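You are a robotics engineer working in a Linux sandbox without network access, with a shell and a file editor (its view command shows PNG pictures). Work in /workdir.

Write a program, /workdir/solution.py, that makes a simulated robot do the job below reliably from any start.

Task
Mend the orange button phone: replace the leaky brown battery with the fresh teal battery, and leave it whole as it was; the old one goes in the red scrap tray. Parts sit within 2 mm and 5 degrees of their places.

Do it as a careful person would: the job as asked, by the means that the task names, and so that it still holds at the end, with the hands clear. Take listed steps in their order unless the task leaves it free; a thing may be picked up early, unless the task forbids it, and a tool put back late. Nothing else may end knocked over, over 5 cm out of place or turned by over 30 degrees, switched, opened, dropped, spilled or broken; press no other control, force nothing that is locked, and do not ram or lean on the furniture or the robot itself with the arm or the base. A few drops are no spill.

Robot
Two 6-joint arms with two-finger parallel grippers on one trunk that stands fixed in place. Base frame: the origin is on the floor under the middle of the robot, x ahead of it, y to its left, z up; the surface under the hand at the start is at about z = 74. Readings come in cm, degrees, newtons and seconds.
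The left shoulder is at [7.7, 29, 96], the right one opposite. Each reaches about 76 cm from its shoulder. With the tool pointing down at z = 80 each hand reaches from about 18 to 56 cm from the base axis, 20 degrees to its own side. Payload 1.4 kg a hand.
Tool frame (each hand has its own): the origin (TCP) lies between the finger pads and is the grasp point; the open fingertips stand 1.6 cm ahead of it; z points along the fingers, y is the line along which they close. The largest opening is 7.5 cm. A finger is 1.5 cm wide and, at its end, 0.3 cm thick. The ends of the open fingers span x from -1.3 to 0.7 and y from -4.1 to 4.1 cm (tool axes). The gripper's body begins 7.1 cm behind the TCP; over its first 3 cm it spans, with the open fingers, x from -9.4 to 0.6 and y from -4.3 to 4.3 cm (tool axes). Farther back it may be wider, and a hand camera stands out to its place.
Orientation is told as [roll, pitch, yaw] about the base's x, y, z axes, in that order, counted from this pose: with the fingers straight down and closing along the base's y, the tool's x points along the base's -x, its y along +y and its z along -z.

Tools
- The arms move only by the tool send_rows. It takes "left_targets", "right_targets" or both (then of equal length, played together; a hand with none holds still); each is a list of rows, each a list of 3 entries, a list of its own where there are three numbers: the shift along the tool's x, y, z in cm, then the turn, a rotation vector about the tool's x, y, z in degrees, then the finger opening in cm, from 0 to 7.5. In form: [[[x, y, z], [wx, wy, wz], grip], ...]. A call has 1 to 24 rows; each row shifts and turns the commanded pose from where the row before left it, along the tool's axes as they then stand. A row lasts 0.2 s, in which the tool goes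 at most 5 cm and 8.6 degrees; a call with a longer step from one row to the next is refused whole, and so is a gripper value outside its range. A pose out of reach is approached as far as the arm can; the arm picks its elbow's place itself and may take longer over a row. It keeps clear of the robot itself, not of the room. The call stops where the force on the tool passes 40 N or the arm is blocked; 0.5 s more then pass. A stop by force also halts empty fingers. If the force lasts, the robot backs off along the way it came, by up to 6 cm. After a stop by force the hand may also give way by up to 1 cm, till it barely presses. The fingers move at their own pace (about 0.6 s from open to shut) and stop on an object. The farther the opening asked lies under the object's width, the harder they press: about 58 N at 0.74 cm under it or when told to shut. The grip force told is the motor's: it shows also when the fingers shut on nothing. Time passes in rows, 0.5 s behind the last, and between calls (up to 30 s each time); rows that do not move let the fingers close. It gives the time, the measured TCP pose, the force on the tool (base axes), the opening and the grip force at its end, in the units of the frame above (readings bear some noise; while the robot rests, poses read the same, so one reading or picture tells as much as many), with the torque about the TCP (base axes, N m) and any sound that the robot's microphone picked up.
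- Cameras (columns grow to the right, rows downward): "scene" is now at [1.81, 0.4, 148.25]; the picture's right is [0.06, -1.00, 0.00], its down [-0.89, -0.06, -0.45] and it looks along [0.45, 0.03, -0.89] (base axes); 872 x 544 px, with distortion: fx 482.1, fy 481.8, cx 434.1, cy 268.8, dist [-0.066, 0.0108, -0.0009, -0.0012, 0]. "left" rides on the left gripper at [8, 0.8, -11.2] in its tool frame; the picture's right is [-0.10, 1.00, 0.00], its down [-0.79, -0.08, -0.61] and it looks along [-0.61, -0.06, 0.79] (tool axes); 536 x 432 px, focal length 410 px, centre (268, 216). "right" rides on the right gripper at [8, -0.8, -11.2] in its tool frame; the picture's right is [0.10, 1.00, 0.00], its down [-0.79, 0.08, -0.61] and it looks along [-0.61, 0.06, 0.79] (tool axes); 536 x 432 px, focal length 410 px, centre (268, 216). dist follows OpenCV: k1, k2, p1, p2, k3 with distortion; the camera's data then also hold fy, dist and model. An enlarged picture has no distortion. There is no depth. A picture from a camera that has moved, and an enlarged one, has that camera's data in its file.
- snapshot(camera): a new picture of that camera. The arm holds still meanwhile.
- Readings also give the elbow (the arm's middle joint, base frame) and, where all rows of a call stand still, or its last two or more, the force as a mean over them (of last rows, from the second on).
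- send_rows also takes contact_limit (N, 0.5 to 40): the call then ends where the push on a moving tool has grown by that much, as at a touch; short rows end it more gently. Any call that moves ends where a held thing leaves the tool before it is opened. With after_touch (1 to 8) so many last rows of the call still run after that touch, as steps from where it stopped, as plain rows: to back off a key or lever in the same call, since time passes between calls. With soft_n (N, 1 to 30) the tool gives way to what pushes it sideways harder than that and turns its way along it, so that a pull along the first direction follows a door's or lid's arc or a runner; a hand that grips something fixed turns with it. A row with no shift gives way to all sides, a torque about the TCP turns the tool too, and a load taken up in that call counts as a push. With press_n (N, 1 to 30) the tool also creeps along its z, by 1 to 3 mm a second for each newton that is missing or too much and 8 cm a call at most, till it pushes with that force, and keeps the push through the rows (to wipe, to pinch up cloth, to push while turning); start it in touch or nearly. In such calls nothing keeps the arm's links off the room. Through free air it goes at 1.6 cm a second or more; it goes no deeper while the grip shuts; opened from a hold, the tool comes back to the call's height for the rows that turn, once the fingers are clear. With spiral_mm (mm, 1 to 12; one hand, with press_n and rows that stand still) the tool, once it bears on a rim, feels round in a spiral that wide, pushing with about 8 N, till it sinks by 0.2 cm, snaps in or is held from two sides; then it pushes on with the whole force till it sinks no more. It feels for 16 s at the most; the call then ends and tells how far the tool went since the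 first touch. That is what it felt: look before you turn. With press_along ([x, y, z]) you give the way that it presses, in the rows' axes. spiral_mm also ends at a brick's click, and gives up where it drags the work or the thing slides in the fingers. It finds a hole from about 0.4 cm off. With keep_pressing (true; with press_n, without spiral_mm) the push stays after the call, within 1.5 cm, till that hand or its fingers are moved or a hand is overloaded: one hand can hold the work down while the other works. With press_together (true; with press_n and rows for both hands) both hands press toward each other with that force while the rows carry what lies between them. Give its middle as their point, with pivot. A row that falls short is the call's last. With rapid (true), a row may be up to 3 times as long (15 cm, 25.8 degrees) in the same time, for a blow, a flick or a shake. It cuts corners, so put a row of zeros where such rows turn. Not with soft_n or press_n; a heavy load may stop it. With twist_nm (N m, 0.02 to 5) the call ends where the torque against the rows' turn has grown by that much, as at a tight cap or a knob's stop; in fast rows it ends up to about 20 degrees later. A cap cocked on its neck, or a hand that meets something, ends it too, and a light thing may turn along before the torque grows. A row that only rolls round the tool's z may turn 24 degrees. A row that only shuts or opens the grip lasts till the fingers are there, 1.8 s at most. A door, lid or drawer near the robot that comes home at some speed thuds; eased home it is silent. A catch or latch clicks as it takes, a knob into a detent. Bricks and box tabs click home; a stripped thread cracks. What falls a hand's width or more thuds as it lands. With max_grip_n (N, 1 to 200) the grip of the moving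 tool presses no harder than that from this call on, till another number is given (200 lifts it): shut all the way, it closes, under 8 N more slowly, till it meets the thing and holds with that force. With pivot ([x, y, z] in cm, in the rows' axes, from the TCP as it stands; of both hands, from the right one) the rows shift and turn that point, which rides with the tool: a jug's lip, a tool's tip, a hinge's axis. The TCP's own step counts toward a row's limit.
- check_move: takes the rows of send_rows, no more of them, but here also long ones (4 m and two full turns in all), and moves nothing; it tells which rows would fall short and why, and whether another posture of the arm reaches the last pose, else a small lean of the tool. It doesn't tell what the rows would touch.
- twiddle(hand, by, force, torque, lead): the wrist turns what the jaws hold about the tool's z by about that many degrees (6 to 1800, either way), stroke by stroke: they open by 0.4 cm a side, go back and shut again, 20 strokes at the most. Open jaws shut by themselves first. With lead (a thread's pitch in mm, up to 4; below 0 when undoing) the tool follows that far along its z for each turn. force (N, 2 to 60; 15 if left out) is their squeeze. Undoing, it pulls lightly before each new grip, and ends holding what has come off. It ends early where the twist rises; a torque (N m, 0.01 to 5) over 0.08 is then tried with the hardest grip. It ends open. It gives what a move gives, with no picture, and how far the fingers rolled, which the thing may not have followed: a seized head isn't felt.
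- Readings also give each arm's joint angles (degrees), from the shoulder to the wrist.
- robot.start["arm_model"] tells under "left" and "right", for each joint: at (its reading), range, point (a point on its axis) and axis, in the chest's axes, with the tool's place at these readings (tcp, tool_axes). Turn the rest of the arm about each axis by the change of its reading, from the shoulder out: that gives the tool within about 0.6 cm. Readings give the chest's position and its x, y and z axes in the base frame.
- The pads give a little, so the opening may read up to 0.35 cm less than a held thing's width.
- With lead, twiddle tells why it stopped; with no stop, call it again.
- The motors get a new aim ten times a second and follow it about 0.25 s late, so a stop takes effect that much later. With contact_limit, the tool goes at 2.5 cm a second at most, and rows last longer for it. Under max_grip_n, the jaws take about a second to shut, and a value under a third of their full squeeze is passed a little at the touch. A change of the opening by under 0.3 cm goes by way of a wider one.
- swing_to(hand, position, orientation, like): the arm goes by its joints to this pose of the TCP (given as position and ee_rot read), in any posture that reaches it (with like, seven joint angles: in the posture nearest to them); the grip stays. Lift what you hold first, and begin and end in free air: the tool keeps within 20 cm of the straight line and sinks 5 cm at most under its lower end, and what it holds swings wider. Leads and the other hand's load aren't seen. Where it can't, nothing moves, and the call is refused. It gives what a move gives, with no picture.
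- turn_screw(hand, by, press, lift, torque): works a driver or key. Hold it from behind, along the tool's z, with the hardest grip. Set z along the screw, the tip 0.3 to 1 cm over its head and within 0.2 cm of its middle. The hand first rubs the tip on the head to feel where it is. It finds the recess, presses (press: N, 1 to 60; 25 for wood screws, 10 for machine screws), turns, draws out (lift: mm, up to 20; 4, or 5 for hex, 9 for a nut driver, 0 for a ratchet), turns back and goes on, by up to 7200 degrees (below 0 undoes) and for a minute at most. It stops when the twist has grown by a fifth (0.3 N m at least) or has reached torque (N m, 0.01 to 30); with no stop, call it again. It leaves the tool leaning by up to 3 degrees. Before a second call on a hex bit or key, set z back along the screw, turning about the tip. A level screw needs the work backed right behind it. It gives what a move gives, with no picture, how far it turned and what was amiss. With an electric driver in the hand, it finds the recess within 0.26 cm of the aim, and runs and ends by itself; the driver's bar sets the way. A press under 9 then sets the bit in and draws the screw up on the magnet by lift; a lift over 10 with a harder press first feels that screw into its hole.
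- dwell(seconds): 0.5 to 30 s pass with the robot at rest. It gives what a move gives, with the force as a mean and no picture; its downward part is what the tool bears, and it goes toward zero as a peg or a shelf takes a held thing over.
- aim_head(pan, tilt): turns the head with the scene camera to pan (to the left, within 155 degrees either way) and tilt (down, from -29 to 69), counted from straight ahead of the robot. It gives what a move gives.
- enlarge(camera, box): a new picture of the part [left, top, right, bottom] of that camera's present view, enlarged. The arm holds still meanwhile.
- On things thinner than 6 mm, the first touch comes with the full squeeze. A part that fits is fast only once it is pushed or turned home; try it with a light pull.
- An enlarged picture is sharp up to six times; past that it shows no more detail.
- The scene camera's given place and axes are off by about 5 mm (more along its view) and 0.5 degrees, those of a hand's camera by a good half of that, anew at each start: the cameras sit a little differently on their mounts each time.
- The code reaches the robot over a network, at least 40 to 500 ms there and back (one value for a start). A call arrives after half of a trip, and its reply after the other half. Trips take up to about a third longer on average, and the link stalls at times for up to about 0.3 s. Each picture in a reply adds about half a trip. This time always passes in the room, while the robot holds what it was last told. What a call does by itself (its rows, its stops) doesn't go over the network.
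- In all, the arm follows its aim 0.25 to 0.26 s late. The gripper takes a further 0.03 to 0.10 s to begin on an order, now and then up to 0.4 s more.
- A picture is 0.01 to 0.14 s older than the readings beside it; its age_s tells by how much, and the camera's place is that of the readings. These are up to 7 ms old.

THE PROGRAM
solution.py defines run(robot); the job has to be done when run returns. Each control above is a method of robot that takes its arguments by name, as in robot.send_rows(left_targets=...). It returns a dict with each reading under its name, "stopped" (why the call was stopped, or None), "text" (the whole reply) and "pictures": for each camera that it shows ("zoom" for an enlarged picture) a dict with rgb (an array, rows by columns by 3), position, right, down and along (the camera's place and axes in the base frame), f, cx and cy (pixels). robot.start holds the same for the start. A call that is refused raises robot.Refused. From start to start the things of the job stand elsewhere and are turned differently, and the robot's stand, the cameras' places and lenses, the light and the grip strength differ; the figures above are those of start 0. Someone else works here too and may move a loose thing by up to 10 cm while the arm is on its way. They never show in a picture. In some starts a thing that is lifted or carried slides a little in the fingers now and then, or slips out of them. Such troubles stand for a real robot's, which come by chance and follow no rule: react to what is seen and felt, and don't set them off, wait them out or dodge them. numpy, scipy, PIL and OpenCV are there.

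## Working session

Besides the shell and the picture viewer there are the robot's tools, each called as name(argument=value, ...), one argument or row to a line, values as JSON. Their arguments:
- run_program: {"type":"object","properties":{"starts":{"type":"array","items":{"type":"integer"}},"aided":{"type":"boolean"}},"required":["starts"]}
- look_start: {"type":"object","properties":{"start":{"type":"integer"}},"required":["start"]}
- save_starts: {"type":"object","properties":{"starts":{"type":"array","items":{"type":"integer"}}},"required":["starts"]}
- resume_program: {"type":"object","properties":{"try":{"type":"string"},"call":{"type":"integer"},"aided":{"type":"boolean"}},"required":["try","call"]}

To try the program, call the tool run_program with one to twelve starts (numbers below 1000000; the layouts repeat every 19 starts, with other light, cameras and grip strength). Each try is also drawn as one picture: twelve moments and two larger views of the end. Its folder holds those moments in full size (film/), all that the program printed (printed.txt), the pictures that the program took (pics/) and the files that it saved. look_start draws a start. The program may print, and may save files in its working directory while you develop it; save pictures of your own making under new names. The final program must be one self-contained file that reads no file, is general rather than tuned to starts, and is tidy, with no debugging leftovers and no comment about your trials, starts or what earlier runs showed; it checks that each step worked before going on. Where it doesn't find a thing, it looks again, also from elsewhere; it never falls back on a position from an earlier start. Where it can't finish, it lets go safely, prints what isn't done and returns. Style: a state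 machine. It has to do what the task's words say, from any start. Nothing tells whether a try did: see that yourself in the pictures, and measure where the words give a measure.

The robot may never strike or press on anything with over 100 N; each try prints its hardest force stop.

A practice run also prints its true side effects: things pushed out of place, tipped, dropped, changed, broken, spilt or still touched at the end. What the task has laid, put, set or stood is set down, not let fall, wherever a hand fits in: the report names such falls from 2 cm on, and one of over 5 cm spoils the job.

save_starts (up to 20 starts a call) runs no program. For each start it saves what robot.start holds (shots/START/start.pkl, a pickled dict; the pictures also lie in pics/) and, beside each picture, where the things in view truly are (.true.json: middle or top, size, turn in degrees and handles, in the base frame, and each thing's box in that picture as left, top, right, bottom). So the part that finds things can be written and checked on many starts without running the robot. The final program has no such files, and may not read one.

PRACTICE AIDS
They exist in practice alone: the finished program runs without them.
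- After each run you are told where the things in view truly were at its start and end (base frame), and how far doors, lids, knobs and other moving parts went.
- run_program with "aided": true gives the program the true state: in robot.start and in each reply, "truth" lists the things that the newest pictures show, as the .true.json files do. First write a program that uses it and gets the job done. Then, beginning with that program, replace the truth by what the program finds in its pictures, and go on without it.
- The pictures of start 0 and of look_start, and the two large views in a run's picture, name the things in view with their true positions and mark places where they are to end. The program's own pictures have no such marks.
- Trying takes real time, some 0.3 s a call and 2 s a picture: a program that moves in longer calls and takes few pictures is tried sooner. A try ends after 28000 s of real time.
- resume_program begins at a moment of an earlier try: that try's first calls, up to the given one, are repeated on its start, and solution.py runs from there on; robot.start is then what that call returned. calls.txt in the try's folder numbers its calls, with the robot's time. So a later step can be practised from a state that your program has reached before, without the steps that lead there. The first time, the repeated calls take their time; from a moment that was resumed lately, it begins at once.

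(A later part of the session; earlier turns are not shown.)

```bash
cd /workdir; ls; wc -l src/*.py; cat dev/mk.sh; cat src/a_vision.py
```

```text
__pycache__
dev
pics
runs
shots
solution.py
src
start0
v
  410 src/a_vision.py
  384 src/b_robot.py
  350 src/c_task.py
 1144 total
#!/bin/bash
cd /workdir; cat src/a_vision.py src/b_robot.py src/c_task.py "$@" > solution.py; python3 -m py_compile solution.py && wc -l solution.py
"""Mend the orange phone: cover off, old battery into the scrap tray, fresh battery in, cover on.

Units are cm, degrees and N; poses are 4 x 4 matrices. A thing's frame lies in the middle of its top face, with x
toward the phone's head and z up. The head camera finds things roughly. Each hand then measures them with its own
camera and moves relative to what it sees, so the errors of the arm's readings cancel.
"""
import re
from collections import Counter, namedtuple
from contextlib import suppress
from enum import Enum
from functools import partial
from itertools import islice, product

import cv2
import numpy as np
from numpy.linalg import inv, norm
from scipy.ndimage import gaussian_filter1d
from scipy.spatial.transform import Rotation

TABLE = 74.0
# The stretch of table that is searched, and how near to the robot a hand can still get at a thing.
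BENCH_MIDDLE, BENCH_HALF, NEAREST = 44, (26, 46), 22.5


class Trouble(Exception):
    """A step did not work out."""


# ---------------------------------------------------------------- poses

def frame(axes=np.eye(3), origin=(0, 0, 0)):
    pose = np.eye(4)
    pose[:3, :3], pose[:3, 3] = axes, origin
    return pose


def shift(x=0.0, y=0.0, z=0.0):
    return frame(origin=(x, y, z))


def turn(x=0.0, y=0.0, z=0.0):
    return frame(Rotation.from_rotvec([x, y, z], degrees=True).as_matrix())


def to_six(pose):
    """The pose as a shift and a rotation vector."""
    return np.r_[pose[:3, 3], Rotation.from_matrix(pose[:3, :3]).as_rotvec(degrees=True)]


def from_six(six):
    return shift(*six[:3]) @ turn(*six[3:])


def place(pose, points):
    return np.asarray(points) @ pose[:3, :3].T + pose[:3, 3]


def heading(pose):
    return np.degrees(np.arctan2(pose[1, 0], pose[0, 0]))


def offset(pose, goal):
    """How far a pose is shifted and turned from its goal, in the axes that both are given in."""
    return np.r_[pose[:3, 3] - goal[:3, 3], to_six(pose @ inv(goal))[3:]]


def displaced(pose, by):
    """The pose with this offset added."""
    return frame(turn(*by[3:])[:3, :3] @ pose[:3, :3], pose[:3, 3] + by[:3])


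def apart(one, other):
    """The level distance between two poses."""
    return norm(one[:2, 3] - other[:2, 3])


# ---------------------------------------------------------------- pictures

class View:
    """A picture with its camera's pose and a mask of what the robot itself hides."""

    def __init__(self, picture, pose=None):
        axes = np.array([picture["right"], picture["down"], picture["along"]]).T
        self.pose = frame(Rotation.from_matrix(axes).as_matrix(), picture["position"]) if pose is None else pose
        self.rgb = picture["rgb"].astype(np.float32)
        self.focal = picture["f"]
        self.centre = np.array([picture["cx"], picture["cy"]]) - 0.5
        self.radial = picture["dist"][:2] if "dist" in picture else (0, 0)
        self.hidden = np.zeros(self.rgb.shape[:2], np.uint8)

    def project(self, points):
        local = place(inv(self.pose), points)
        ray = local[..., :2] / np.maximum(local[..., 2:], 0.5)
        r2 = np.minimum((ray ** 2).sum(-1, keepdims=True), 2)
        return self.centre + self.focal * ray * (1 + self.radial[0] * r2 + self.radial[1] * r2 ** 2)

    def sample(self, pixels):
        return cv2.remap(self.rgb, pixels.astype(np.float32), None, cv2.INTER_LINEAR, borderMode=cv2.BORDER_REPLICATE)

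    def shows(self, pixels):
        height, width = self.hidden.shape
        column, row = np.moveaxis(np.round(pixels).astype(int), -1, 0)
        inside = (column >= 4) & (row >= 4) & (column < width - 4) & (row < height - 4)
        return inside & (self.hidden[row.clip(0, height - 1), column.clip(0, width - 1)] == 0)

    def hide(self, points):
        """Mask the convex hull of these points."""
        hull = cv2.convexHull(np.round(self.project(points)).astype(np.int32))
        cv2.fillConvexPoly(self.hidden, hull, 1)
        cv2.polylines(self.hidden, [hull], True, 1, 5)

    def hide_balls(self, balls):
        """Mask balls given as rows of x, y, z and radius."""
        depths = place(inv(self.pose), balls[:, :3])[:, 2]
        for pixel, depth, radius in zip(self.project(balls[:, :3]), depths, balls[:, 3]):
            if depth > radius:
                cv2.circle(self.hidden, np.round(pixel).astype(int).tolist(), int(self.focal * radius / depth), 1, -1)

    def from_above(self, plane, half_x, half_y, cell):
        """A grid on this plane: its points, the colour masks there and where it is in sight."""
        x, y = np.meshgrid(np.arange(-half_x, half_x, cell), np.arange(-half_y, half_y, cell), indexing="ij")
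        points = place(plane, np.stack([x, y, 0 * x], -1))
        pixels = self.project(points)
        return points, colours(self.sample(pixels), self.rgb[::8, ::8]), self.shows(pixels)

    def share(self, colour, plane, half_x, half_y):
        """The share of this colour in the visible part of a rectangle."""
        _, masks, seen = self.from_above(plane, half_x, half_y, 0.1)
        return masks[colour][seen].sum() / max(seen.sum(), 30)


def tints(rgb):
    """Red over green, green over blue, and brightness."""
    level = np.log(rgb + 12)
    return level[..., 0] - level[..., 1], level[..., 1] - level[..., 2], rgb.max(-1)


def table_like(warm, yellow, bright):
    return (abs(warm - 0.11) < 0.2) & (abs(yellow - 0.2) < 0.2) & (bright > 60)


def colours(rgb, whole):
    """Colour masks. Brown and white are much like the table, so they are judged against it in the whole picture."""
    warm, yellow, bright = tints(rgb)
    around = np.stack(tints(whole), -1).reshape(-1, 3)
    table = np.vstack([around[table_like(*around.T) & (around[:, 1] > 0.09) & (around[:, 2] > 90)], [[0.1, 0.2, 170]] * 20])
    warmer, yellower, brighter = np.moveaxis(np.stack([warm, yellow, bright], -1) - np.median(table, 0), -1, 0)
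    return {
        "orange": (warm > 0.3 + 0.25 * yellow) & (yellow > 0.3),
        "red": (warm > 0.5) & (yellow < 0.28),
        "teal": (warm < -0.22) & (yellow > -0.1),
        "dark": (abs(warm) < 0.3) & (abs(yellow) < 0.2) & (bright < 90),
        "table": table_like(warm, yellow, bright),
        "brown": (abs(warmer - 0.17) < 0.13) & (abs(yellower - 0.17) < 0.22) & (brighter < -12),
        "white": (abs(warmer + 0.05) < 0.15) & (abs(yellower + 0.23) < 0.12) & (brighter > -25),
    }


# ---------------------------------------------------------------- edge models

# What sets the left side of an edge off from its right side. LINE is a thin dark line.
WARM, DARK, BRIGHT, GREEN, LINE = range(5)


def contrast(rgb, kind):
    red, green, blue = np.moveaxis(np.log(rgb + 12), -1, 0)
    if kind == WARM:
        return red - blue
    if kind == GREEN:
        return 2 * (green - blue) + 0.7 * (green - red)
    return (2 if kind == BRIGHT else -2) * np.log(rgb.sum(-1) + 36)


def line(start, end, kind, step=0.15, trim=0.1):
    """Edge samples, one a row: point, direction, kind."""
    start, length = np.array(start, float), norm(np.subtract(end, start))
    along = (end - start) / length
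    spots = np.linspace(trim, length - trim, max(2, int(length / step)))[:, None]
    return np.c_[start + spots * along, np.tile([*along, kind], (len(spots), 1))]


def arc(x, y, z, radius, first, last, kind, step=0.12):
    count = int(np.radians(last - first) * radius / step)
    angle = np.radians(first + (last - first) * (np.arange(count) + 0.5) / count)
    cos, sin, one = np.cos(angle), np.sin(angle), np.ones(count)
    return np.c_[x + radius * cos, y + radius * sin, z * one, -sin, cos, 0 * one, kind * one]


def label(x0, x1, y0, y1, z, kind):
    corners = [(x0, y0, z), (x1, y0, z), (x1, y1, z), (x0, y1, z)]
    return np.vstack([line(corners[i - 1], corners[i], kind, 0.1, 0.06) for i in range(4)])


def outline(x0, x1, half, r0, r1, kind, z=0.0):
    """A rectangle whose corners at x0 and x1 are rounded by r0 and r1."""
    edges = [line((x0 + r0, -half, z), (x1 - r1, -half, z), kind), line((x1, r1 - half, z), (x1, half - r1, z), kind),
             line((x1 - r1, half, z), (x0 + r0, half, z), kind), line((x0, half - r0, z), (x0, r0 - half, z), kind)]
    corners = ((x1 - r1, r1 - half, r1, -90), (x1 - r1, half - r1, r1, 0),
               (x0 + r0, half - r0, r0, 90), (x0 + r0, r0 - half, r0, 180))
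    return np.vstack(edges + [arc(x, y, z, r, first, first + 90, kind, 0.08) for x, y, r, first in corners if r])


def facing(edges, eye):
    """How squarely the wall under each edge faces the eye."""
    sight = eye - edges[:, :3]
    return (edges[:, 4] * sight[:, 0] - edges[:, 3] * sight[:, 1]) / norm(sight, axis=1)


def silhouette(edges, eye, depth):
    """The outline of a slab with this top: walls that face the eye show their lower edge."""
    edges = edges.copy()
    edges[facing(edges, eye) > 0, 2] -= depth
    return edges


LENS = arc(4.32, 0, 0, 0.65, 0, 360, DARK)
SEAM = line((2.0, -2.3, 0), (2.0, 2.3, 0), LINE)


def closed_phone_edges(eye):
    return np.vstack([silhouette(outline(-5.6, 5.6, 2.4, 0.7, 0.7, WARM), eye, 0.77), SEAM, LENS])


def open_phone_edges(eye):
    head = outline(2.03, 5.6, 2.4, 0, 0.7, WARM)
    head = head[(head[:, 4] > -0.999) | (facing(head, eye) < 0)]
    upper, lower = (outline(-5.58, 5.6, 2.3, 0.7, 0.7, DARK, z) for z in (-0.72, -1.42))
    body = np.vstack([upper[facing(upper, eye) < -0.03], lower[facing(lower, eye) > 0.2]])
    return np.vstack([silhouette(head, eye, 0.77), LENS, label(1.4, 1.8, -1.5, -0.3, -0.17, WARM), body[body[:, 0] < 1]])


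def cover_edges(eye):
    return silhouette(outline(-3.8, 3.8, 2.4, 0.7, 0, WARM), eye, 0.77)


def battery_edges(wrapper, barcode, eye):
    """Walls that face the eye are left out: their lower edge is lost in shadow or in the bay."""
    edges = outline(-2.65, 2.27, 1.7, 0, 0, wrapper)
    edges = edges[np.where(edges[:, 4] > 0.999, edges[:, 1] > -0.2, facing(edges, eye) < 0.03)]
    return np.vstack([edges, label(2.28, 2.65, -1.51, -0.3, 0, WARM), label(-2.185, -1.444, -1.377, 0.33, 0, barcode)])


def finger_edges(opening):
    corners = np.array([[0.5, 0, 1.5], [0.5, 0.281, 1.61], [0.53, 0.748, -1.18], [0.57, 2.337, -5.1],
                        [-0.77, -0.024, 1.4], [-3.865, 0.128, -2.1]]) + [0, opening / 2, 0]
    stretches = ((1, 0, 0.05, 0.08), (2, 1, 0.13, 0.25), (3, 2, 0.2, 0.3), (4, 5, 0.3, 0.3))
    mirrored = corners * [1, -1, 1]
    return np.vstack([line(corners[a], corners[b], DARK, step, trim) for a, b, step, trim in stretches]
                     + [line(mirrored[b], mirrored[a], DARK, step, trim) for a, b, step, trim in stretches])


# top: usual height over the table; patches: stretches of the top face as (colour, from x, to x);
# models: what its edges look like from a given eye, one for each kind of ground.
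Thing = namedtuple("Thing", "name size top patches models")
CLOSED = Thing("closed phone", (11.2, 4.8, 1.5), 2.1, (("orange", -5.6, 5.6),), (closed_phone_edges,))
OPEN = Thing("open phone", (11.2, 4.8, 1.5), 2.1, (("orange", 2.0, 5.6), ("dark", -5.6, -4.2)), (open_phone_edges,))
COVER = Thing("cover", (7.6, 4.8, 0.77), 1.0, (("orange", -3.8, 3.8),), (cover_edges,))
OLD = Thing("old battery", (5.3, 3.4, 0.55), 1.3, (("brown", -2.6, 2.6),),
            (partial(battery_edges, GREEN, BRIGHT), partial(battery_edges, DARK, BRIGHT)))
FRESH = Thing("fresh battery", (5.3, 3.4, 0.55), 1.3, (("teal", -2.6, 2.6),), (partial(battery_edges, GREEN, WARM),))
TRAY = Thing("scrap tray", (15.0, 12.0, 3.0), 1.5, (("red", -7.5, 7.5),), ())

# Where the parts belong, in the phone's frame.
BAY = shift(-1.44, 0, -0.23)
BACK = shift(-1.8, 0, 0)


def corners_of(thing, pose):
    length, width, height = thing.size
    return place(pose, list(product((-length / 2, length / 2), (-width / 2, width / 2), (0, -height))))


# ---------------------------------------------------------------- finding things

Sighting = namedtuple("Sighting", "pose quality")
NEAR, MID, WIDE = (6, 3, 2), (14, 10, 6, 3, 2), (30, 20, 12, 6, 3, 2)
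UNSURE, TRACKED = (2, 2, 1, 4, 4, 6), (0.5, 0.5, 0.2, 0.8, 0.8, 2)
HELD, SLIPPED = (0.2, 0.1, 0.15, 0.7, 1.5, 0.7), (1, 0.1, 0.5, 1.5, 10, 1.5)
FAIR, GOOD, SURE = 0.7, 0.8, 0.93


def trace(view, edges, pose, reach):
    """Seek each edge sample across its edge, within reach pixels.

    Gives the pixels found, the normals, which samples are in sight and which of them have met an edge.
    """
    pixels = view.project(place(pose, edges[:, :3]))
    along = view.project(place(pose, edges[:, :3] + 0.01 * edges[:, 3:6])) - pixels
    along /= norm(along, axis=1, keepdims=True) + 1e-12
    normals = np.c_[-along[:, 1], along[:, 0]]
    offsets = np.arange(-reach - 3, reach + 3.01, 0.5)
    grid = pixels[:, None] + offsets[None, :, None] * normals[:, None]
    profile = sum(view.sample(grid + side * along[:, None]) for side in (-1.5, 0, 1.5)) / 3
    value = np.zeros(profile.shape[:2])
    for kind in np.unique(edges[:, 6]):
        value[edges[:, 6] == kind] = contrast(profile[edges[:, 6] == kind], kind)
    is_line = edges[:, 6] == LINE
    ridge, step = value[:, 6:-6] - np.maximum(value[:, 1:-11], value[:, 11:-1]), value[:, 3:-9] - value[:, 9:-3]
    response = gaussian_filter1d(np.where(is_line[:, None], ridge, step), 1, axis=1) * view.shows(grid[:, 6:-6])
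    best = np.argmax(response * (1 - 0.4 * (offsets[6:-6] / reach) ** 2), 1)
    index = np.arange(len(edges))

    window = profile[index[:, None], best[:, None] + np.arange(13)]
    ramp = np.einsum("nkc,nc->nk", window, window[:, :2].mean(1) - window[:, -2:].mean(1))
    slope = np.clip(ramp[:, :-1] - ramp[:, 1:], 0, None) ** 2 + 1e-9
    light = window.sum(2)
    dip = np.clip(np.minimum(light[:, :2].mean(1), light[:, -2:].mean(1))[:, None] - light, 0, None) ** 2 + 1e-9
    fine = np.where(is_line, dip @ (np.arange(13) - 6) / dip.sum(1), slope @ (np.arange(12) - 5.5) / slope.sum(1))
    seen = view.shows(pixels)
    found = pixels + (offsets[6 + best] + 0.5 * fine)[:, None] * normals
    return found, normals, seen, seen & (response[index, best] > 0.15)


def fit(view, model, guess, reaches, doubt):
    """Fit an edge model to the view. doubt is how far the guess may be off along and about its own axes."""
    pose = guess
    for reach in reaches:
        stiffness = (reach / np.array(doubt, float)) ** 2
        edges = model(place(inv(pose), view.pose[:3, 3]))
        found, normals, seen, met = trace(view, edges, pose, reach)

        def misses(trial):
            return ((view.project(place(trial, edges[:, :3])) - found) * normals).sum(1)

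        for round_ in range(4):
            miss = misses(pose)
            slopes = np.stack([(misses(pose @ nudge) - miss) / 1e-3 for nudge in NUDGES], 1)
            weights = met / (1 + (miss / max(0.5, 0.5 * reach * 0.6 ** round_)) ** 2)
            normal = slopes.T @ (weights[:, None] * slopes) + np.diag(stiffness)
            pull = slopes.T @ (weights * miss) + stiffness * to_six(inv(guess) @ pose)
            pose = pose @ from_six(-np.linalg.solve(normal, pull))
    return Sighting(pose, (met & (abs(misses(pose)) < 1)).sum() / max(seen.sum(), 60))


NUDGES = [from_six(1e-3 * axis) for axis in np.eye(6)]


def best_of(sightings):
    """The best sighting; a convincing one ends the search."""
    best = Sighting(None, 0.0)
    for sighting in sightings:
        best = max(best, sighting, key=lambda each: each.quality)
        if best.quality > SURE:
            break
    return best


def follow(view, thing, last, doubt):
    """Fit the thing near its last pose, seeking farther only if needed."""
    return best_of(fit(view, model, last, reaches, doubt) for reaches in (MID, NEAR, WIDE) for model in thing.models)


def spot(view, thing, centre, half_x, half_y, least=0.45, cell=0.25):
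    """Match the thing's colour patches in a top view. Yields level poses, the likeliest first."""
    points, masks, seen = view.from_above(shift(*centre), half_x, half_y, cell)
    votes = {colour: np.where(seen, 2.0 * masks[colour] - 1, 0).astype(np.float32) for colour, _, _ in thing.patches}
    radius = int((norm(thing.size[:2]) / 2 + 1.5) / cell)
    x, y = np.mgrid[-radius:radius + 1, -radius:radius + 1] * cell
    angles = np.arange(-90, 90 if len(thing.patches) == 1 else 270, 5)
    scores = np.zeros((len(angles), *seen.shape), np.float32)
    for score, angle in zip(scores, np.radians(angles)):
        along, across = x * np.cos(angle) + y * np.sin(angle), y * np.cos(angle) - x * np.sin(angle)
        for colour, x0, x1 in thing.patches:
            outside = np.maximum(np.maximum(x0 - along, along - x1), abs(across) - thing.size[1] / 2)
            inner, ring = outside < 0, (outside > 0.1) & (outside < 1.1)
            kernel = (inner / inner.sum() - ring / ring.sum()) / (2 * len(thing.patches))
            score += cv2.filter2D(votes[colour], -1, kernel.astype(np.float32), borderType=cv2.BORDER_CONSTANT)
    while scores.max() >= least:
        k, i, j = np.unravel_index(scores.argmax(), scores.shape)
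        yield Sighting(shift(*points[i, j]) @ turn(z=angles[k]), float(scores[k, i, j]))
        scores[:, norm(points - points[i, j], axis=2) < thing.size[1]] = 0


def free_places(view, near, cell=0.5):
    """Points of bare table for a part, clear of the upright white leaflet. Near and roomy ones come first."""
    points, masks, seen = view.from_above(shift(BENCH_MIDDLE, 0, TABLE), *BENCH_HALF, cell)
    bare, white = (cv2.medianBlur(np.uint8(masks[colour] & seen), size) for colour, size in (("table", 3), ("white", 7)))
    room = cv2.distanceTransform(np.pad(bare, 1), cv2.DIST_L2, 5)[1:-1, 1:-1] * cell
    free = (room > 5.2) & (cv2.distanceTransform(1 - white, cv2.DIST_L2, 5) * cell > 13)
    points, room = points[::2, ::2][free[::2, ::2]], room[::2, ::2][free[::2, ::2]]
    return points[np.argsort(norm(points[:, :2] - near[:2, 3], axis=1) + 5 * np.maximum(7 - room, 0))]


def recognise(view, thing, rough):
    """Fit the thing's edges around a rough pose, either way round."""
    tries = list(product((0, -0.4, 0.4, -0.8, 0.8), (MID, WIDE), thing.models))
    ways = [best_of(fit(view, model, rough @ turn(z=way) @ shift(x), reaches, UNSURE) for x, reaches, model in tries)
            for way in (0, 180)]
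    return max(ways, key=lambda each: each.quality)


def search(view, thing, centre, radius):
    """The best sighting of the thing around this point."""
    suggested = islice(spot(view, thing, centre, radius, radius), 4)
    return best_of(recognise(view, thing, rough.pose) if thing.models else rough for rough in suggested)


def has_colour(view, thing, pose):
    colour, first, last = thing.patches[0]
    return view.share(colour, pose @ shift((first + last) / 2), (last - first) / 2, thing.size[1] / 2) > 0.2


def holds_old_battery(view, tray, cell=0.2):
    """Whether there is a brown patch inside the tray's red outline."""
    _, masks, seen = view.from_above(tray, 11, 11, cell)
    outlines, _ = cv2.findContours(cv2.medianBlur(np.uint8(masks["red"] & seen), 3), cv2.RETR_EXTERNAL, cv2.CHAIN_APPROX_SIMPLE)
    if not outlines:
        return False
    inside = cv2.fillConvexPoly(np.zeros(seen.shape, np.uint8), cv2.convexHull(max(outlines, key=cv2.contourArea)), 1)
    return (cv2.erode(inside, np.ones((7, 7))) & masks["brown"] & seen).sum() * cell ** 2 > 3
```

```bash
cd /workdir; cat src/b_robot.py
```

```text
# ---------------------------------------------------------------- the robot

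DOWN = frame(np.diag([-1.0, 1.0, -1.0]))
HOVER = 5.0

# Tool axes. Balls are x, y, z, radius; a finger's y counts outward from its pad.
FINGER_BALLS = np.array([[0, 0.2, 1.1, 0.55], [-0.4, 0.3, 0, 0.9], [-0.5, 0.7, -1.8, 1.1], [-2.2, 0.5, -1.6, 0.9],
                         [-0.7, 1.1, -3.8, 1.3], [-3.8, 0.9, -3.4, 1.1], [-0.8, 1.2, -6, 1.5], [-3.4, 1.2, -6, 1.5],
                         [-5.8, 1.2, -5.6, 1.5], [-7.6, 1.2, -6.8, 1.5]])
BODY_BALLS = np.array([[x, y, -8.6, 2.0] for x in (-1, -4.4, -7.8) for y in (-2.9, 0, 2.9)]
                      + [[-4.4, 0, z, 3.5] for z in (-11, -14, -17)]
                      + [[2, 0, -11, 1.3], [5, 0, -12.5, 1.5], [8.7, 0, -12, 2.2]])
FINGER_HULLS = np.array([[[0.55, 0, 1.7], [0.55, 0.35, 1.7], [-0.6, -0.05, 1.7], [0.55, 0.85, -1.1], [0.55, 0, -1.1], [-3.1, 0, -1.1]],
                         [[0.55, 0.85, -1.1], [0.55, 0, -1.1], [-3.1, 0, -1.1], [0.6, 2.5, -5.2], [0.6, 2.5, -7], [-8, 0, -6.5]]])
BODY_HULL = np.array(list(product((-9.4, 0.5), (-6, 6), (-6.15, -8))))
# The plate that the arms stand on: its front edge, and its lower and upper face.
STAND_FRONT, STAND_LOW, STAND_HIGH = 15.2, 79.0, 85.3
# How far each joint's command must lead before the joint overcomes its friction, in degrees.
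SLACK = np.array([0.11, 0.29, 0.12, 0.1, 0.14, 0.13])


def astride(depth, pitch=0.0):
    """The tool's pose in a part's frame, with the fingertips this deep beside it and the wrist pitched back."""
    return shift(z=-depth) @ turn(y=-pitch) @ DOWN @ shift(-0.1 - min(pitch / 30, 0.45), 0, -1.6)


def has_moved(before, after):
    error = offset(after, before)
    return norm(error[:2]) > 3 or abs(error[5]) > 20


def still(thing, before, after):
    """The newer pose, provided that the thing lies about where it did."""
    if has_moved(before, after):
        raise Trouble(f"the {thing.name} has moved")
    return after


def gap(balls, others):
    return (norm(balls[:, None, :3] - others[None, :, :3], axis=2) - balls[:, None, 3] - others[None, :, 3]).min()


class Arm:
    """The arm's kinematics and bulk."""

    def __init__(self, model, chest):
        self.moving = [i for i, axis in enumerate(model["axis"]) if np.any(axis)]
        self.start, self.limits, axes, points = (np.array(model[key])[self.moving] for key in ("at", "range", "axis", "point"))
        self.axes = axes @ chest[:3, :3].T / norm(axes, axis=1, keepdims=True)
        self.points = place(chest, points)
        self.tool = chest @ frame(Rotation.from_matrix(np.transpose(model["tool_axes"])).as_matrix(), model["tcp"])
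        self.neighbour = None  # the other arm's balls when it is parked

    def forward(self, joints):
        """The tool's pose, the joints' places, and the tool's shift and turn for a degree of each joint."""
        link, points, axes = np.eye(4), [], []
        turns = Rotation.from_rotvec(self.axes * (joints - self.start)[:, None], degrees=True).as_matrix()
        for rotation, point, axis in zip(turns, self.points, self.axes):
            link = link @ frame(rotation, point - rotation @ point)
            points.append(place(link, point))
            axes.append(link[:3, :3] @ axis)
        pose = link @ self.tool
        return pose, np.array(points), np.c_[np.radians(np.cross(axes, pose[:3, 3] - points)), axes].T

    def solve(self, goal):
        """Joint angles for this pose, clear of their limits and of a stretched elbow, or None."""
        joints, (low, high) = self.start, self.limits.T
        for _ in range(25):
            pose, _, slopes = self.forward(joints)
            error = offset(goal, pose)
            if abs(error).max() < 0.01:
                return joints if min(*(joints - low), *(high - joints)) > 6 and joints[2] > 32 else None
            step = np.linalg.solve(slopes.T @ slopes + 1e-4 * np.eye(6), slopes.T @ error)
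            joints = np.clip(joints + step * min(1, 25 / abs(step).max()), low, high)
        return None

    def balls(self, joints, opening):
        """Balls that enclose the hand and the forearm."""
        pose, points, _ = self.forward(joints)
        finger = FINGER_BALLS + [0, opening / 2, 0, 0]
        hand = np.vstack([finger, finger * [1, -1, 1, 1], BODY_BALLS])
        hand[:, :3] = place(pose, hand[:, :3])
        elbow, wrist, base = points[2], points[3], place(pose, [-4.4, 0, -16.6])
        motor = base + 6 * (points[4] - base) / norm(points[4] - base)
        forearm = [[*(wrist + share * (elbow - wrist)), 4.2] for share in np.linspace(0.2, 1, 5)]
        return np.vstack([hand, [*motor, 3.9], [*(motor + wrist) / 2, 4], [*wrist, 4.8], forearm])

    def bulk_at(self, goal, opening):
        """The balls at this pose, or None where it is out of reach or too near the robot's stand."""
        joints = self.solve(goal)
        if joints is None:
            return None
        balls = self.balls(joints, opening)
        x, _, z, radius = balls.T
        to_stand = np.hypot(np.maximum(x - STAND_FRONT, 0), z - z.clip(STAND_LOW, STAND_HIGH)) - radius
        return balls if to_stand.min() > 0.7 else None

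    def reaches(self, goal):
        """Whether the tool gets to this pose and above it, clear of the other arm when that is parked."""
        if abs(heading(goal @ DOWN)) > 100:
            return False
        bulks = (self.bulk_at(shift(z=height) @ goal, 5) for height in (0, HOVER))
        return all(balls is not None and gap(balls, self.neighbour) > 2 for balls in bulks)


class Link:
    """Calls the robot. Keeps its newest readings and what was last heard of the cover's catch."""

    def __init__(self, robot):
        self.robot, self.readings, self.catch = robot, robot.start, None

    def act(self, control, **arguments):
        try:
            self.readings = getattr(self.robot, control)(**arguments)
        except self.robot.Refused as refusal:
            raise Trouble(f"the robot refused a move: {refusal}") from refusal
        heard = " ".join(text for text in self.readings["text"].splitlines() if text.startswith("heard"))
        self.catch = [self.catch, *re.findall("snap|pop", heard)][-1]
        return self.readings

    def picture(self, camera, box=None):
        if box is None:
            return self.robot.snapshot(camera=camera)["pictures"][camera]
        return self.robot.enlarge(camera=camera, box=[float(edge) for edge in box])["pictures"]["zoom"]


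class Hand:
    """One arm with its gripper and camera. part is what it holds, and hold that part's pose in the tool's frame."""

    def __init__(self, link, name):
        self.link, self.name, self.side = link, name, 1 if name == "left" else -1
        start = link.readings
        self.arm = Arm(start["arm_model"][name], frame(np.transpose(start["chest axes"]), start["chest position"]))
        self.rest = shift(24, 34 * self.side, TABLE + 23) @ turn(z=20 * self.side) @ DOWN
        self.asked_opening, self.part, self.hold, self.mount, self.other = 7.5, None, np.eye(4), None, None
        self.slack, self.way_out = np.zeros(6), None

    def pair_with(self, other):
        self.other, self.arm.neighbour = other, other.arm.bulk_at(other.rest, 7.5)

    @property
    def pose(self):
        readings = self.link.readings
        axes = Rotation.from_euler("xyz", readings[f"{self.name}_ee_rot"], degrees=True).as_matrix()
        return frame(axes, readings[f"{self.name}_position"]) @ DOWN

    @property
    def opening(self):
        return self.link.readings[f"{self.name}_width"]

    @property
    def joints(self):
        return np.array(self.link.readings[f"{self.name}_joint angles"])[self.arm.moving]

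    @property
    def balls(self):
        return self.arm.balls(self.joints, self.opening)

    # Moving

    def send(self, steps, **options):
        """Play steps of (shift, turn)."""
        rows = [[list(map(float, step[:3])), list(map(float, step[3:])), self.asked_opening] for step in steps]
        reply = self.link.act("send_rows", **{f"{self.name}_targets": rows}, **options)
        if self.part and self.opening < self.part.size[1] - 0.8:
            lost, self.part = self.part, None
            raise Trouble(f"the {lost.name} left the fingers")
        if reply["stopped"]:
            raise Trouble(f"the {self.name} arm was stopped: {reply['stopped']}")

    def move(self, goal, pace=2.5, rests=0):
        """One straight move from the read pose to the goal, plus the slack of the joints that turn back."""
        slopes = self.arm.forward(self.joints)[2]
        turns = np.linalg.lstsq(slopes, offset(goal, self.pose), rcond=None)[0]
        before, self.slack = self.slack, np.where(abs(turns) > 0.03, np.sign(turns) * SLACK, self.slack)
        way = to_six(inv(self.pose) @ displaced(goal, slopes @ (self.slack - before)))
        count = int(max(norm(way[:3]) / pace, norm(way[3:]) / 7)) + 1
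        steps = [np.r_[turn(*way[3:] * i / count)[:3, :3].T @ way[:3], way[3:]] / count for i in range(count)]
        steps += [np.zeros(6)] * rests
        for first in range(0, len(steps), 24):
            self.send(steps[first:first + 24])

    def nudge(self, goal):
        """A slow, fine move. Small errors are corrected only in part, which keeps the arm from hunting."""
        error = offset(goal, self.pose)
        self.move(displaced(self.pose, error * np.where(abs(error) < 0.25, 0.7, 1)), 0.7, rests=2)

    def go(self, goal, pace=2.5, within=1.0):
        """Move till the soft arm has arrived."""
        for _ in range(4):
            self.move(goal, pace)
            error = to_six(inv(self.pose) @ goal)
            if norm(error[:3]) < within and norm(error[3:]) < 4:
                return
        raise Trouble(f"the {self.name} arm did not get to its goal")

    def rise(self, height, pace=1.0):
        self.go(shift(z=height) @ self.pose, pace, within=0.7)

    def jaws(self, opening, rows=2, **options):
        self.asked_opening = float(opening)
        self.send(np.zeros((rows, 6)), **options)

    def press(self, force, down, **options):
        """Push along this direction of the base frame."""
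        self.send(np.zeros((12, 6)), press_n=force, press_along=(self.pose[:3, :3].T @ down).tolist(), **options)

    def lift_off(self):
        """Take back any push, which the soft arm has stored in its command, and rise just clear."""
        start = self.pose[2, 3]
        for _ in range(10):
            self.move(shift(z=1) @ self.pose, 0.4)
            if self.pose[2, 3] > start + 0.8:
                return
        raise Trouble(f"the {self.name} hand does not come free")

    def park(self):
        if self.way_out is not None:
            way_out, self.way_out = self.way_out, None
            self.lift_off()
            self.go(way_out, 1.0)
        if norm(self.pose[:3, 3] - self.rest[:3, 3]) > 3:
            if self.pose[2, 3] < TABLE + 7:
                self.rise(TABLE + 8.5 - self.pose[2, 3])
            self.go(self.rest, 3.5, within=2)

    # Seeing

    def calibrate(self):
        """Find where the camera sits on the gripper from its own open fingers."""
        for opening in (7.5, 5.0, 6.0):
            self.jaws(opening)
            view = View(self.link.picture(self.name))
            view.pose = inv(self.pose) @ view.pose
            fingers = fit(view, lambda eye: finger_edges(self.opening), np.eye(4), WIDE, [0.3] * 6)
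            if fingers.quality > GOOD:
                self.mount = inv(fingers.pose) @ view.pose
                return
        raise Trouble(f"the {self.name} camera does not show its fingers clearly")

    def look(self):
        """A view with the robot and the held part masked. It also notes how the part now sits in the fingers."""
        pose = self.pose
        view = View(self.link.picture(self.name), pose @ self.mount)
        view.hide(place(pose, BODY_HULL))
        for hull, side in product(FINGER_HULLS, (1, -1)):
            view.hide(place(pose, (hull + [0, self.opening / 2, 0]) * [1, side, 1]))
        view.hide_balls(self.other.balls)
        if self.part:
            held = follow(view, self.part, pose @ self.hold, HELD)
            if held.quality < FAIR:
                slips = (pose @ turn(y=angle) @ self.hold @ shift(x)
                         for angle, x in product((0, 12, -12, 25, -25, 45, -45), (0, 0.6, -0.6)))
                held = best_of(fit(view, model, slip, WIDE, SLIPPED) for slip in slips for model in self.part.models)
            if held.quality < FAIR:
                raise Trouble(f"the {self.part.name} is not seen properly in the fingers")
            self.hold = inv(pose) @ held.pose
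            view.hide(corners_of(self.part, pose @ self.hold))
        return view

    def seek(self, thing, guess, view=None):
        """Find a thing around where it was last seen."""
        view = view or self.look()
        near = follow(view, thing, guess, UNSURE)
        found = near if near.quality > SURE else best_of([near, search(view, thing, guess[:3, 3], 14)])
        if found.quality < GOOD:
            raise Trouble(f"the {self.name} hand does not see the {thing.name}")
        return found.pose

    def track(self, thing, last, view=None):
        view = view or self.look()
        found = follow(view, thing, last, TRACKED)
        return found.pose if found.quality > FAIR else self.seek(thing, last, view)

    # Moving by sight

    def hover(self, thing, guess, spot_on_it):
        """Go over a thing and give its pose as this hand sees it."""
        self.go(shift(z=HOVER) @ guess @ spot_on_it, within=1.5)
        return self.seek(thing, guess)

    def align(self, thing, pose, spot_on_it, tolerance):
        """Bring the tool to a pose in the thing's frame, within a tolerance along each of that frame's axes."""
        for _ in range(10):
            self.nudge(pose @ spot_on_it)
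            pose = still(thing, pose, self.track(thing, pose))
            error = offset(inv(pose) @ self.pose, spot_on_it)
            if np.all(abs(error[:3]) < tolerance) and norm(error[3:]) < 2:
                return pose
        if np.all(abs(error[:3]) < 2 * np.array(tolerance)):
            return pose
        raise Trouble(f"the {self.name} hand does not settle at the {thing.name}")

    def straddle(self, thing, pose, grip, width):
        """Bring the open fingers down on both sides of a part."""
        self.asked_opening = width + 1.0
        pose = self.align(thing, pose, shift(z=1.1) @ grip, (0.35, 0.2, 0.3))
        return self.align(thing, pose, grip, (0.3, 0.25, 0.1))

    def clasp(self, part, pose, force):
        self.jaws(0, 6, max_grip_n=force)
        if abs(self.opening - part.size[1]) > 0.4:
            raise Trouble(f"the fingers closed to {self.opening:.1f} cm, not on the {part.name}")
        self.part, self.hold = part, inv(self.pose) @ pose
        self.look()

    def release(self):
        self.part = None
        self.jaws(min(self.opening + 0.8, 7.5), 3)

    def carry(self, goal, height):
        """Take the held part to above the goal, with its underside at this height."""
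        for over, pace in ((self.pose @ self.hold, 0.6), (goal, 1.5)):
            lift = height - corners_of(self.part, over)[:, 2].min()
            self.go(shift(z=lift) @ over @ inv(self.hold), pace, within=0.5)
            self.look()

    def seat(self, phone, home, rim, play):
        """Lower the held part by sight into the phone. It passes the height rim within this play of its home."""
        stalled, last_height = 0, np.inf
        for _ in range(40):
            phone = still(OPEN, phone, self.track(OPEN, phone))
            error = offset(inv(phone) @ self.pose @ self.hold, home)
            height = error[2]
            funnel = np.add(play, 0.3 * max(height - rim - 0.2, 0))
            on_line = np.all(abs(error[:2]) < funnel) and abs(error[3:]).max() < 1.5
            if on_line and height < 0.12 or stalled > 3 and height < 0.35 or self.link.catch == "snap":
                return phone
            stalled = stalled + 1 if on_line and height < rim and height > last_height - 0.05 else 0
            last_height = height
            target = min(height - 0.35, rim + 0.3) if on_line else rim + 0.3
            self.nudge(phone @ shift(z=target) @ home @ inv(self.hold))
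        raise Trouble(f"the {self.part.name} does not go into its place")

    def lower(self):
        """Lower the held part till it rests: the soft arm then no longer follows its command."""
        stalled = 0
        for _ in range(20):
            before = self.pose[2, 3]
            self.move(shift(z=-0.6) @ self.pose, 0.4)
            stalled = stalled + 1 if before - self.pose[2, 3] < 0.2 else 0
            if stalled == 3:
                break
        self.move(shift(z=0.35 * stalled) @ self.pose, 0.4)

    def set_down(self):
        self.lower()
        pose = self.pose @ self.hold
        self.release()
        self.rise(HOVER)
        return pose


class Head:
    """The scene camera."""

    def __init__(self, link, hands):
        self.link, self.hands = link, hands

    def aim(self, pan, tilt):
        self.link.act("aim_head", pan=pan, tilt=tilt)

    def look(self, box=None):
        view = View(self.link.picture("scene", box))
        for hand in self.hands:
            view.hide_balls(hand.balls)
        return view

    def find(self, thing, view, hints=()):
        """The thing's level pose or None. Hints and colour suggest places; the edges in a close view must agree."""
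        suggested = spot(view, thing, (BENCH_MIDDLE, 0, TABLE + thing.top), *BENCH_HALF)
        if not thing.models:
            return next((each.pose for each in suggested if each.quality > 0.55), None)
        size = np.array(view.hidden.shape[::-1])
        for rough in [*hints, *islice((each.pose for each in suggested if each.pose[0, 3] > NEAREST), 8)]:
            corner = np.clip(view.project(rough[:3, 3]) - size / 12, 0, size * 5 / 6)
            close = self.look([*corner, *(corner + size / 6)])
            pose, quality = recognise(close, thing, rough)
            if quality > FAIR and pose[2, 2] > 0.9 and abs(pose[2, 3] - rough[2, 3]) < 3.5 and has_colour(close, thing, pose):
                eye, sight = close.pose[:3, 3], pose[:3, 3] - close.pose[:3, 3]
                return shift(*(eye + sight * (rough[2, 3] - eye[2]) / sight[2])) @ turn(z=heading(pose))
        return None
```

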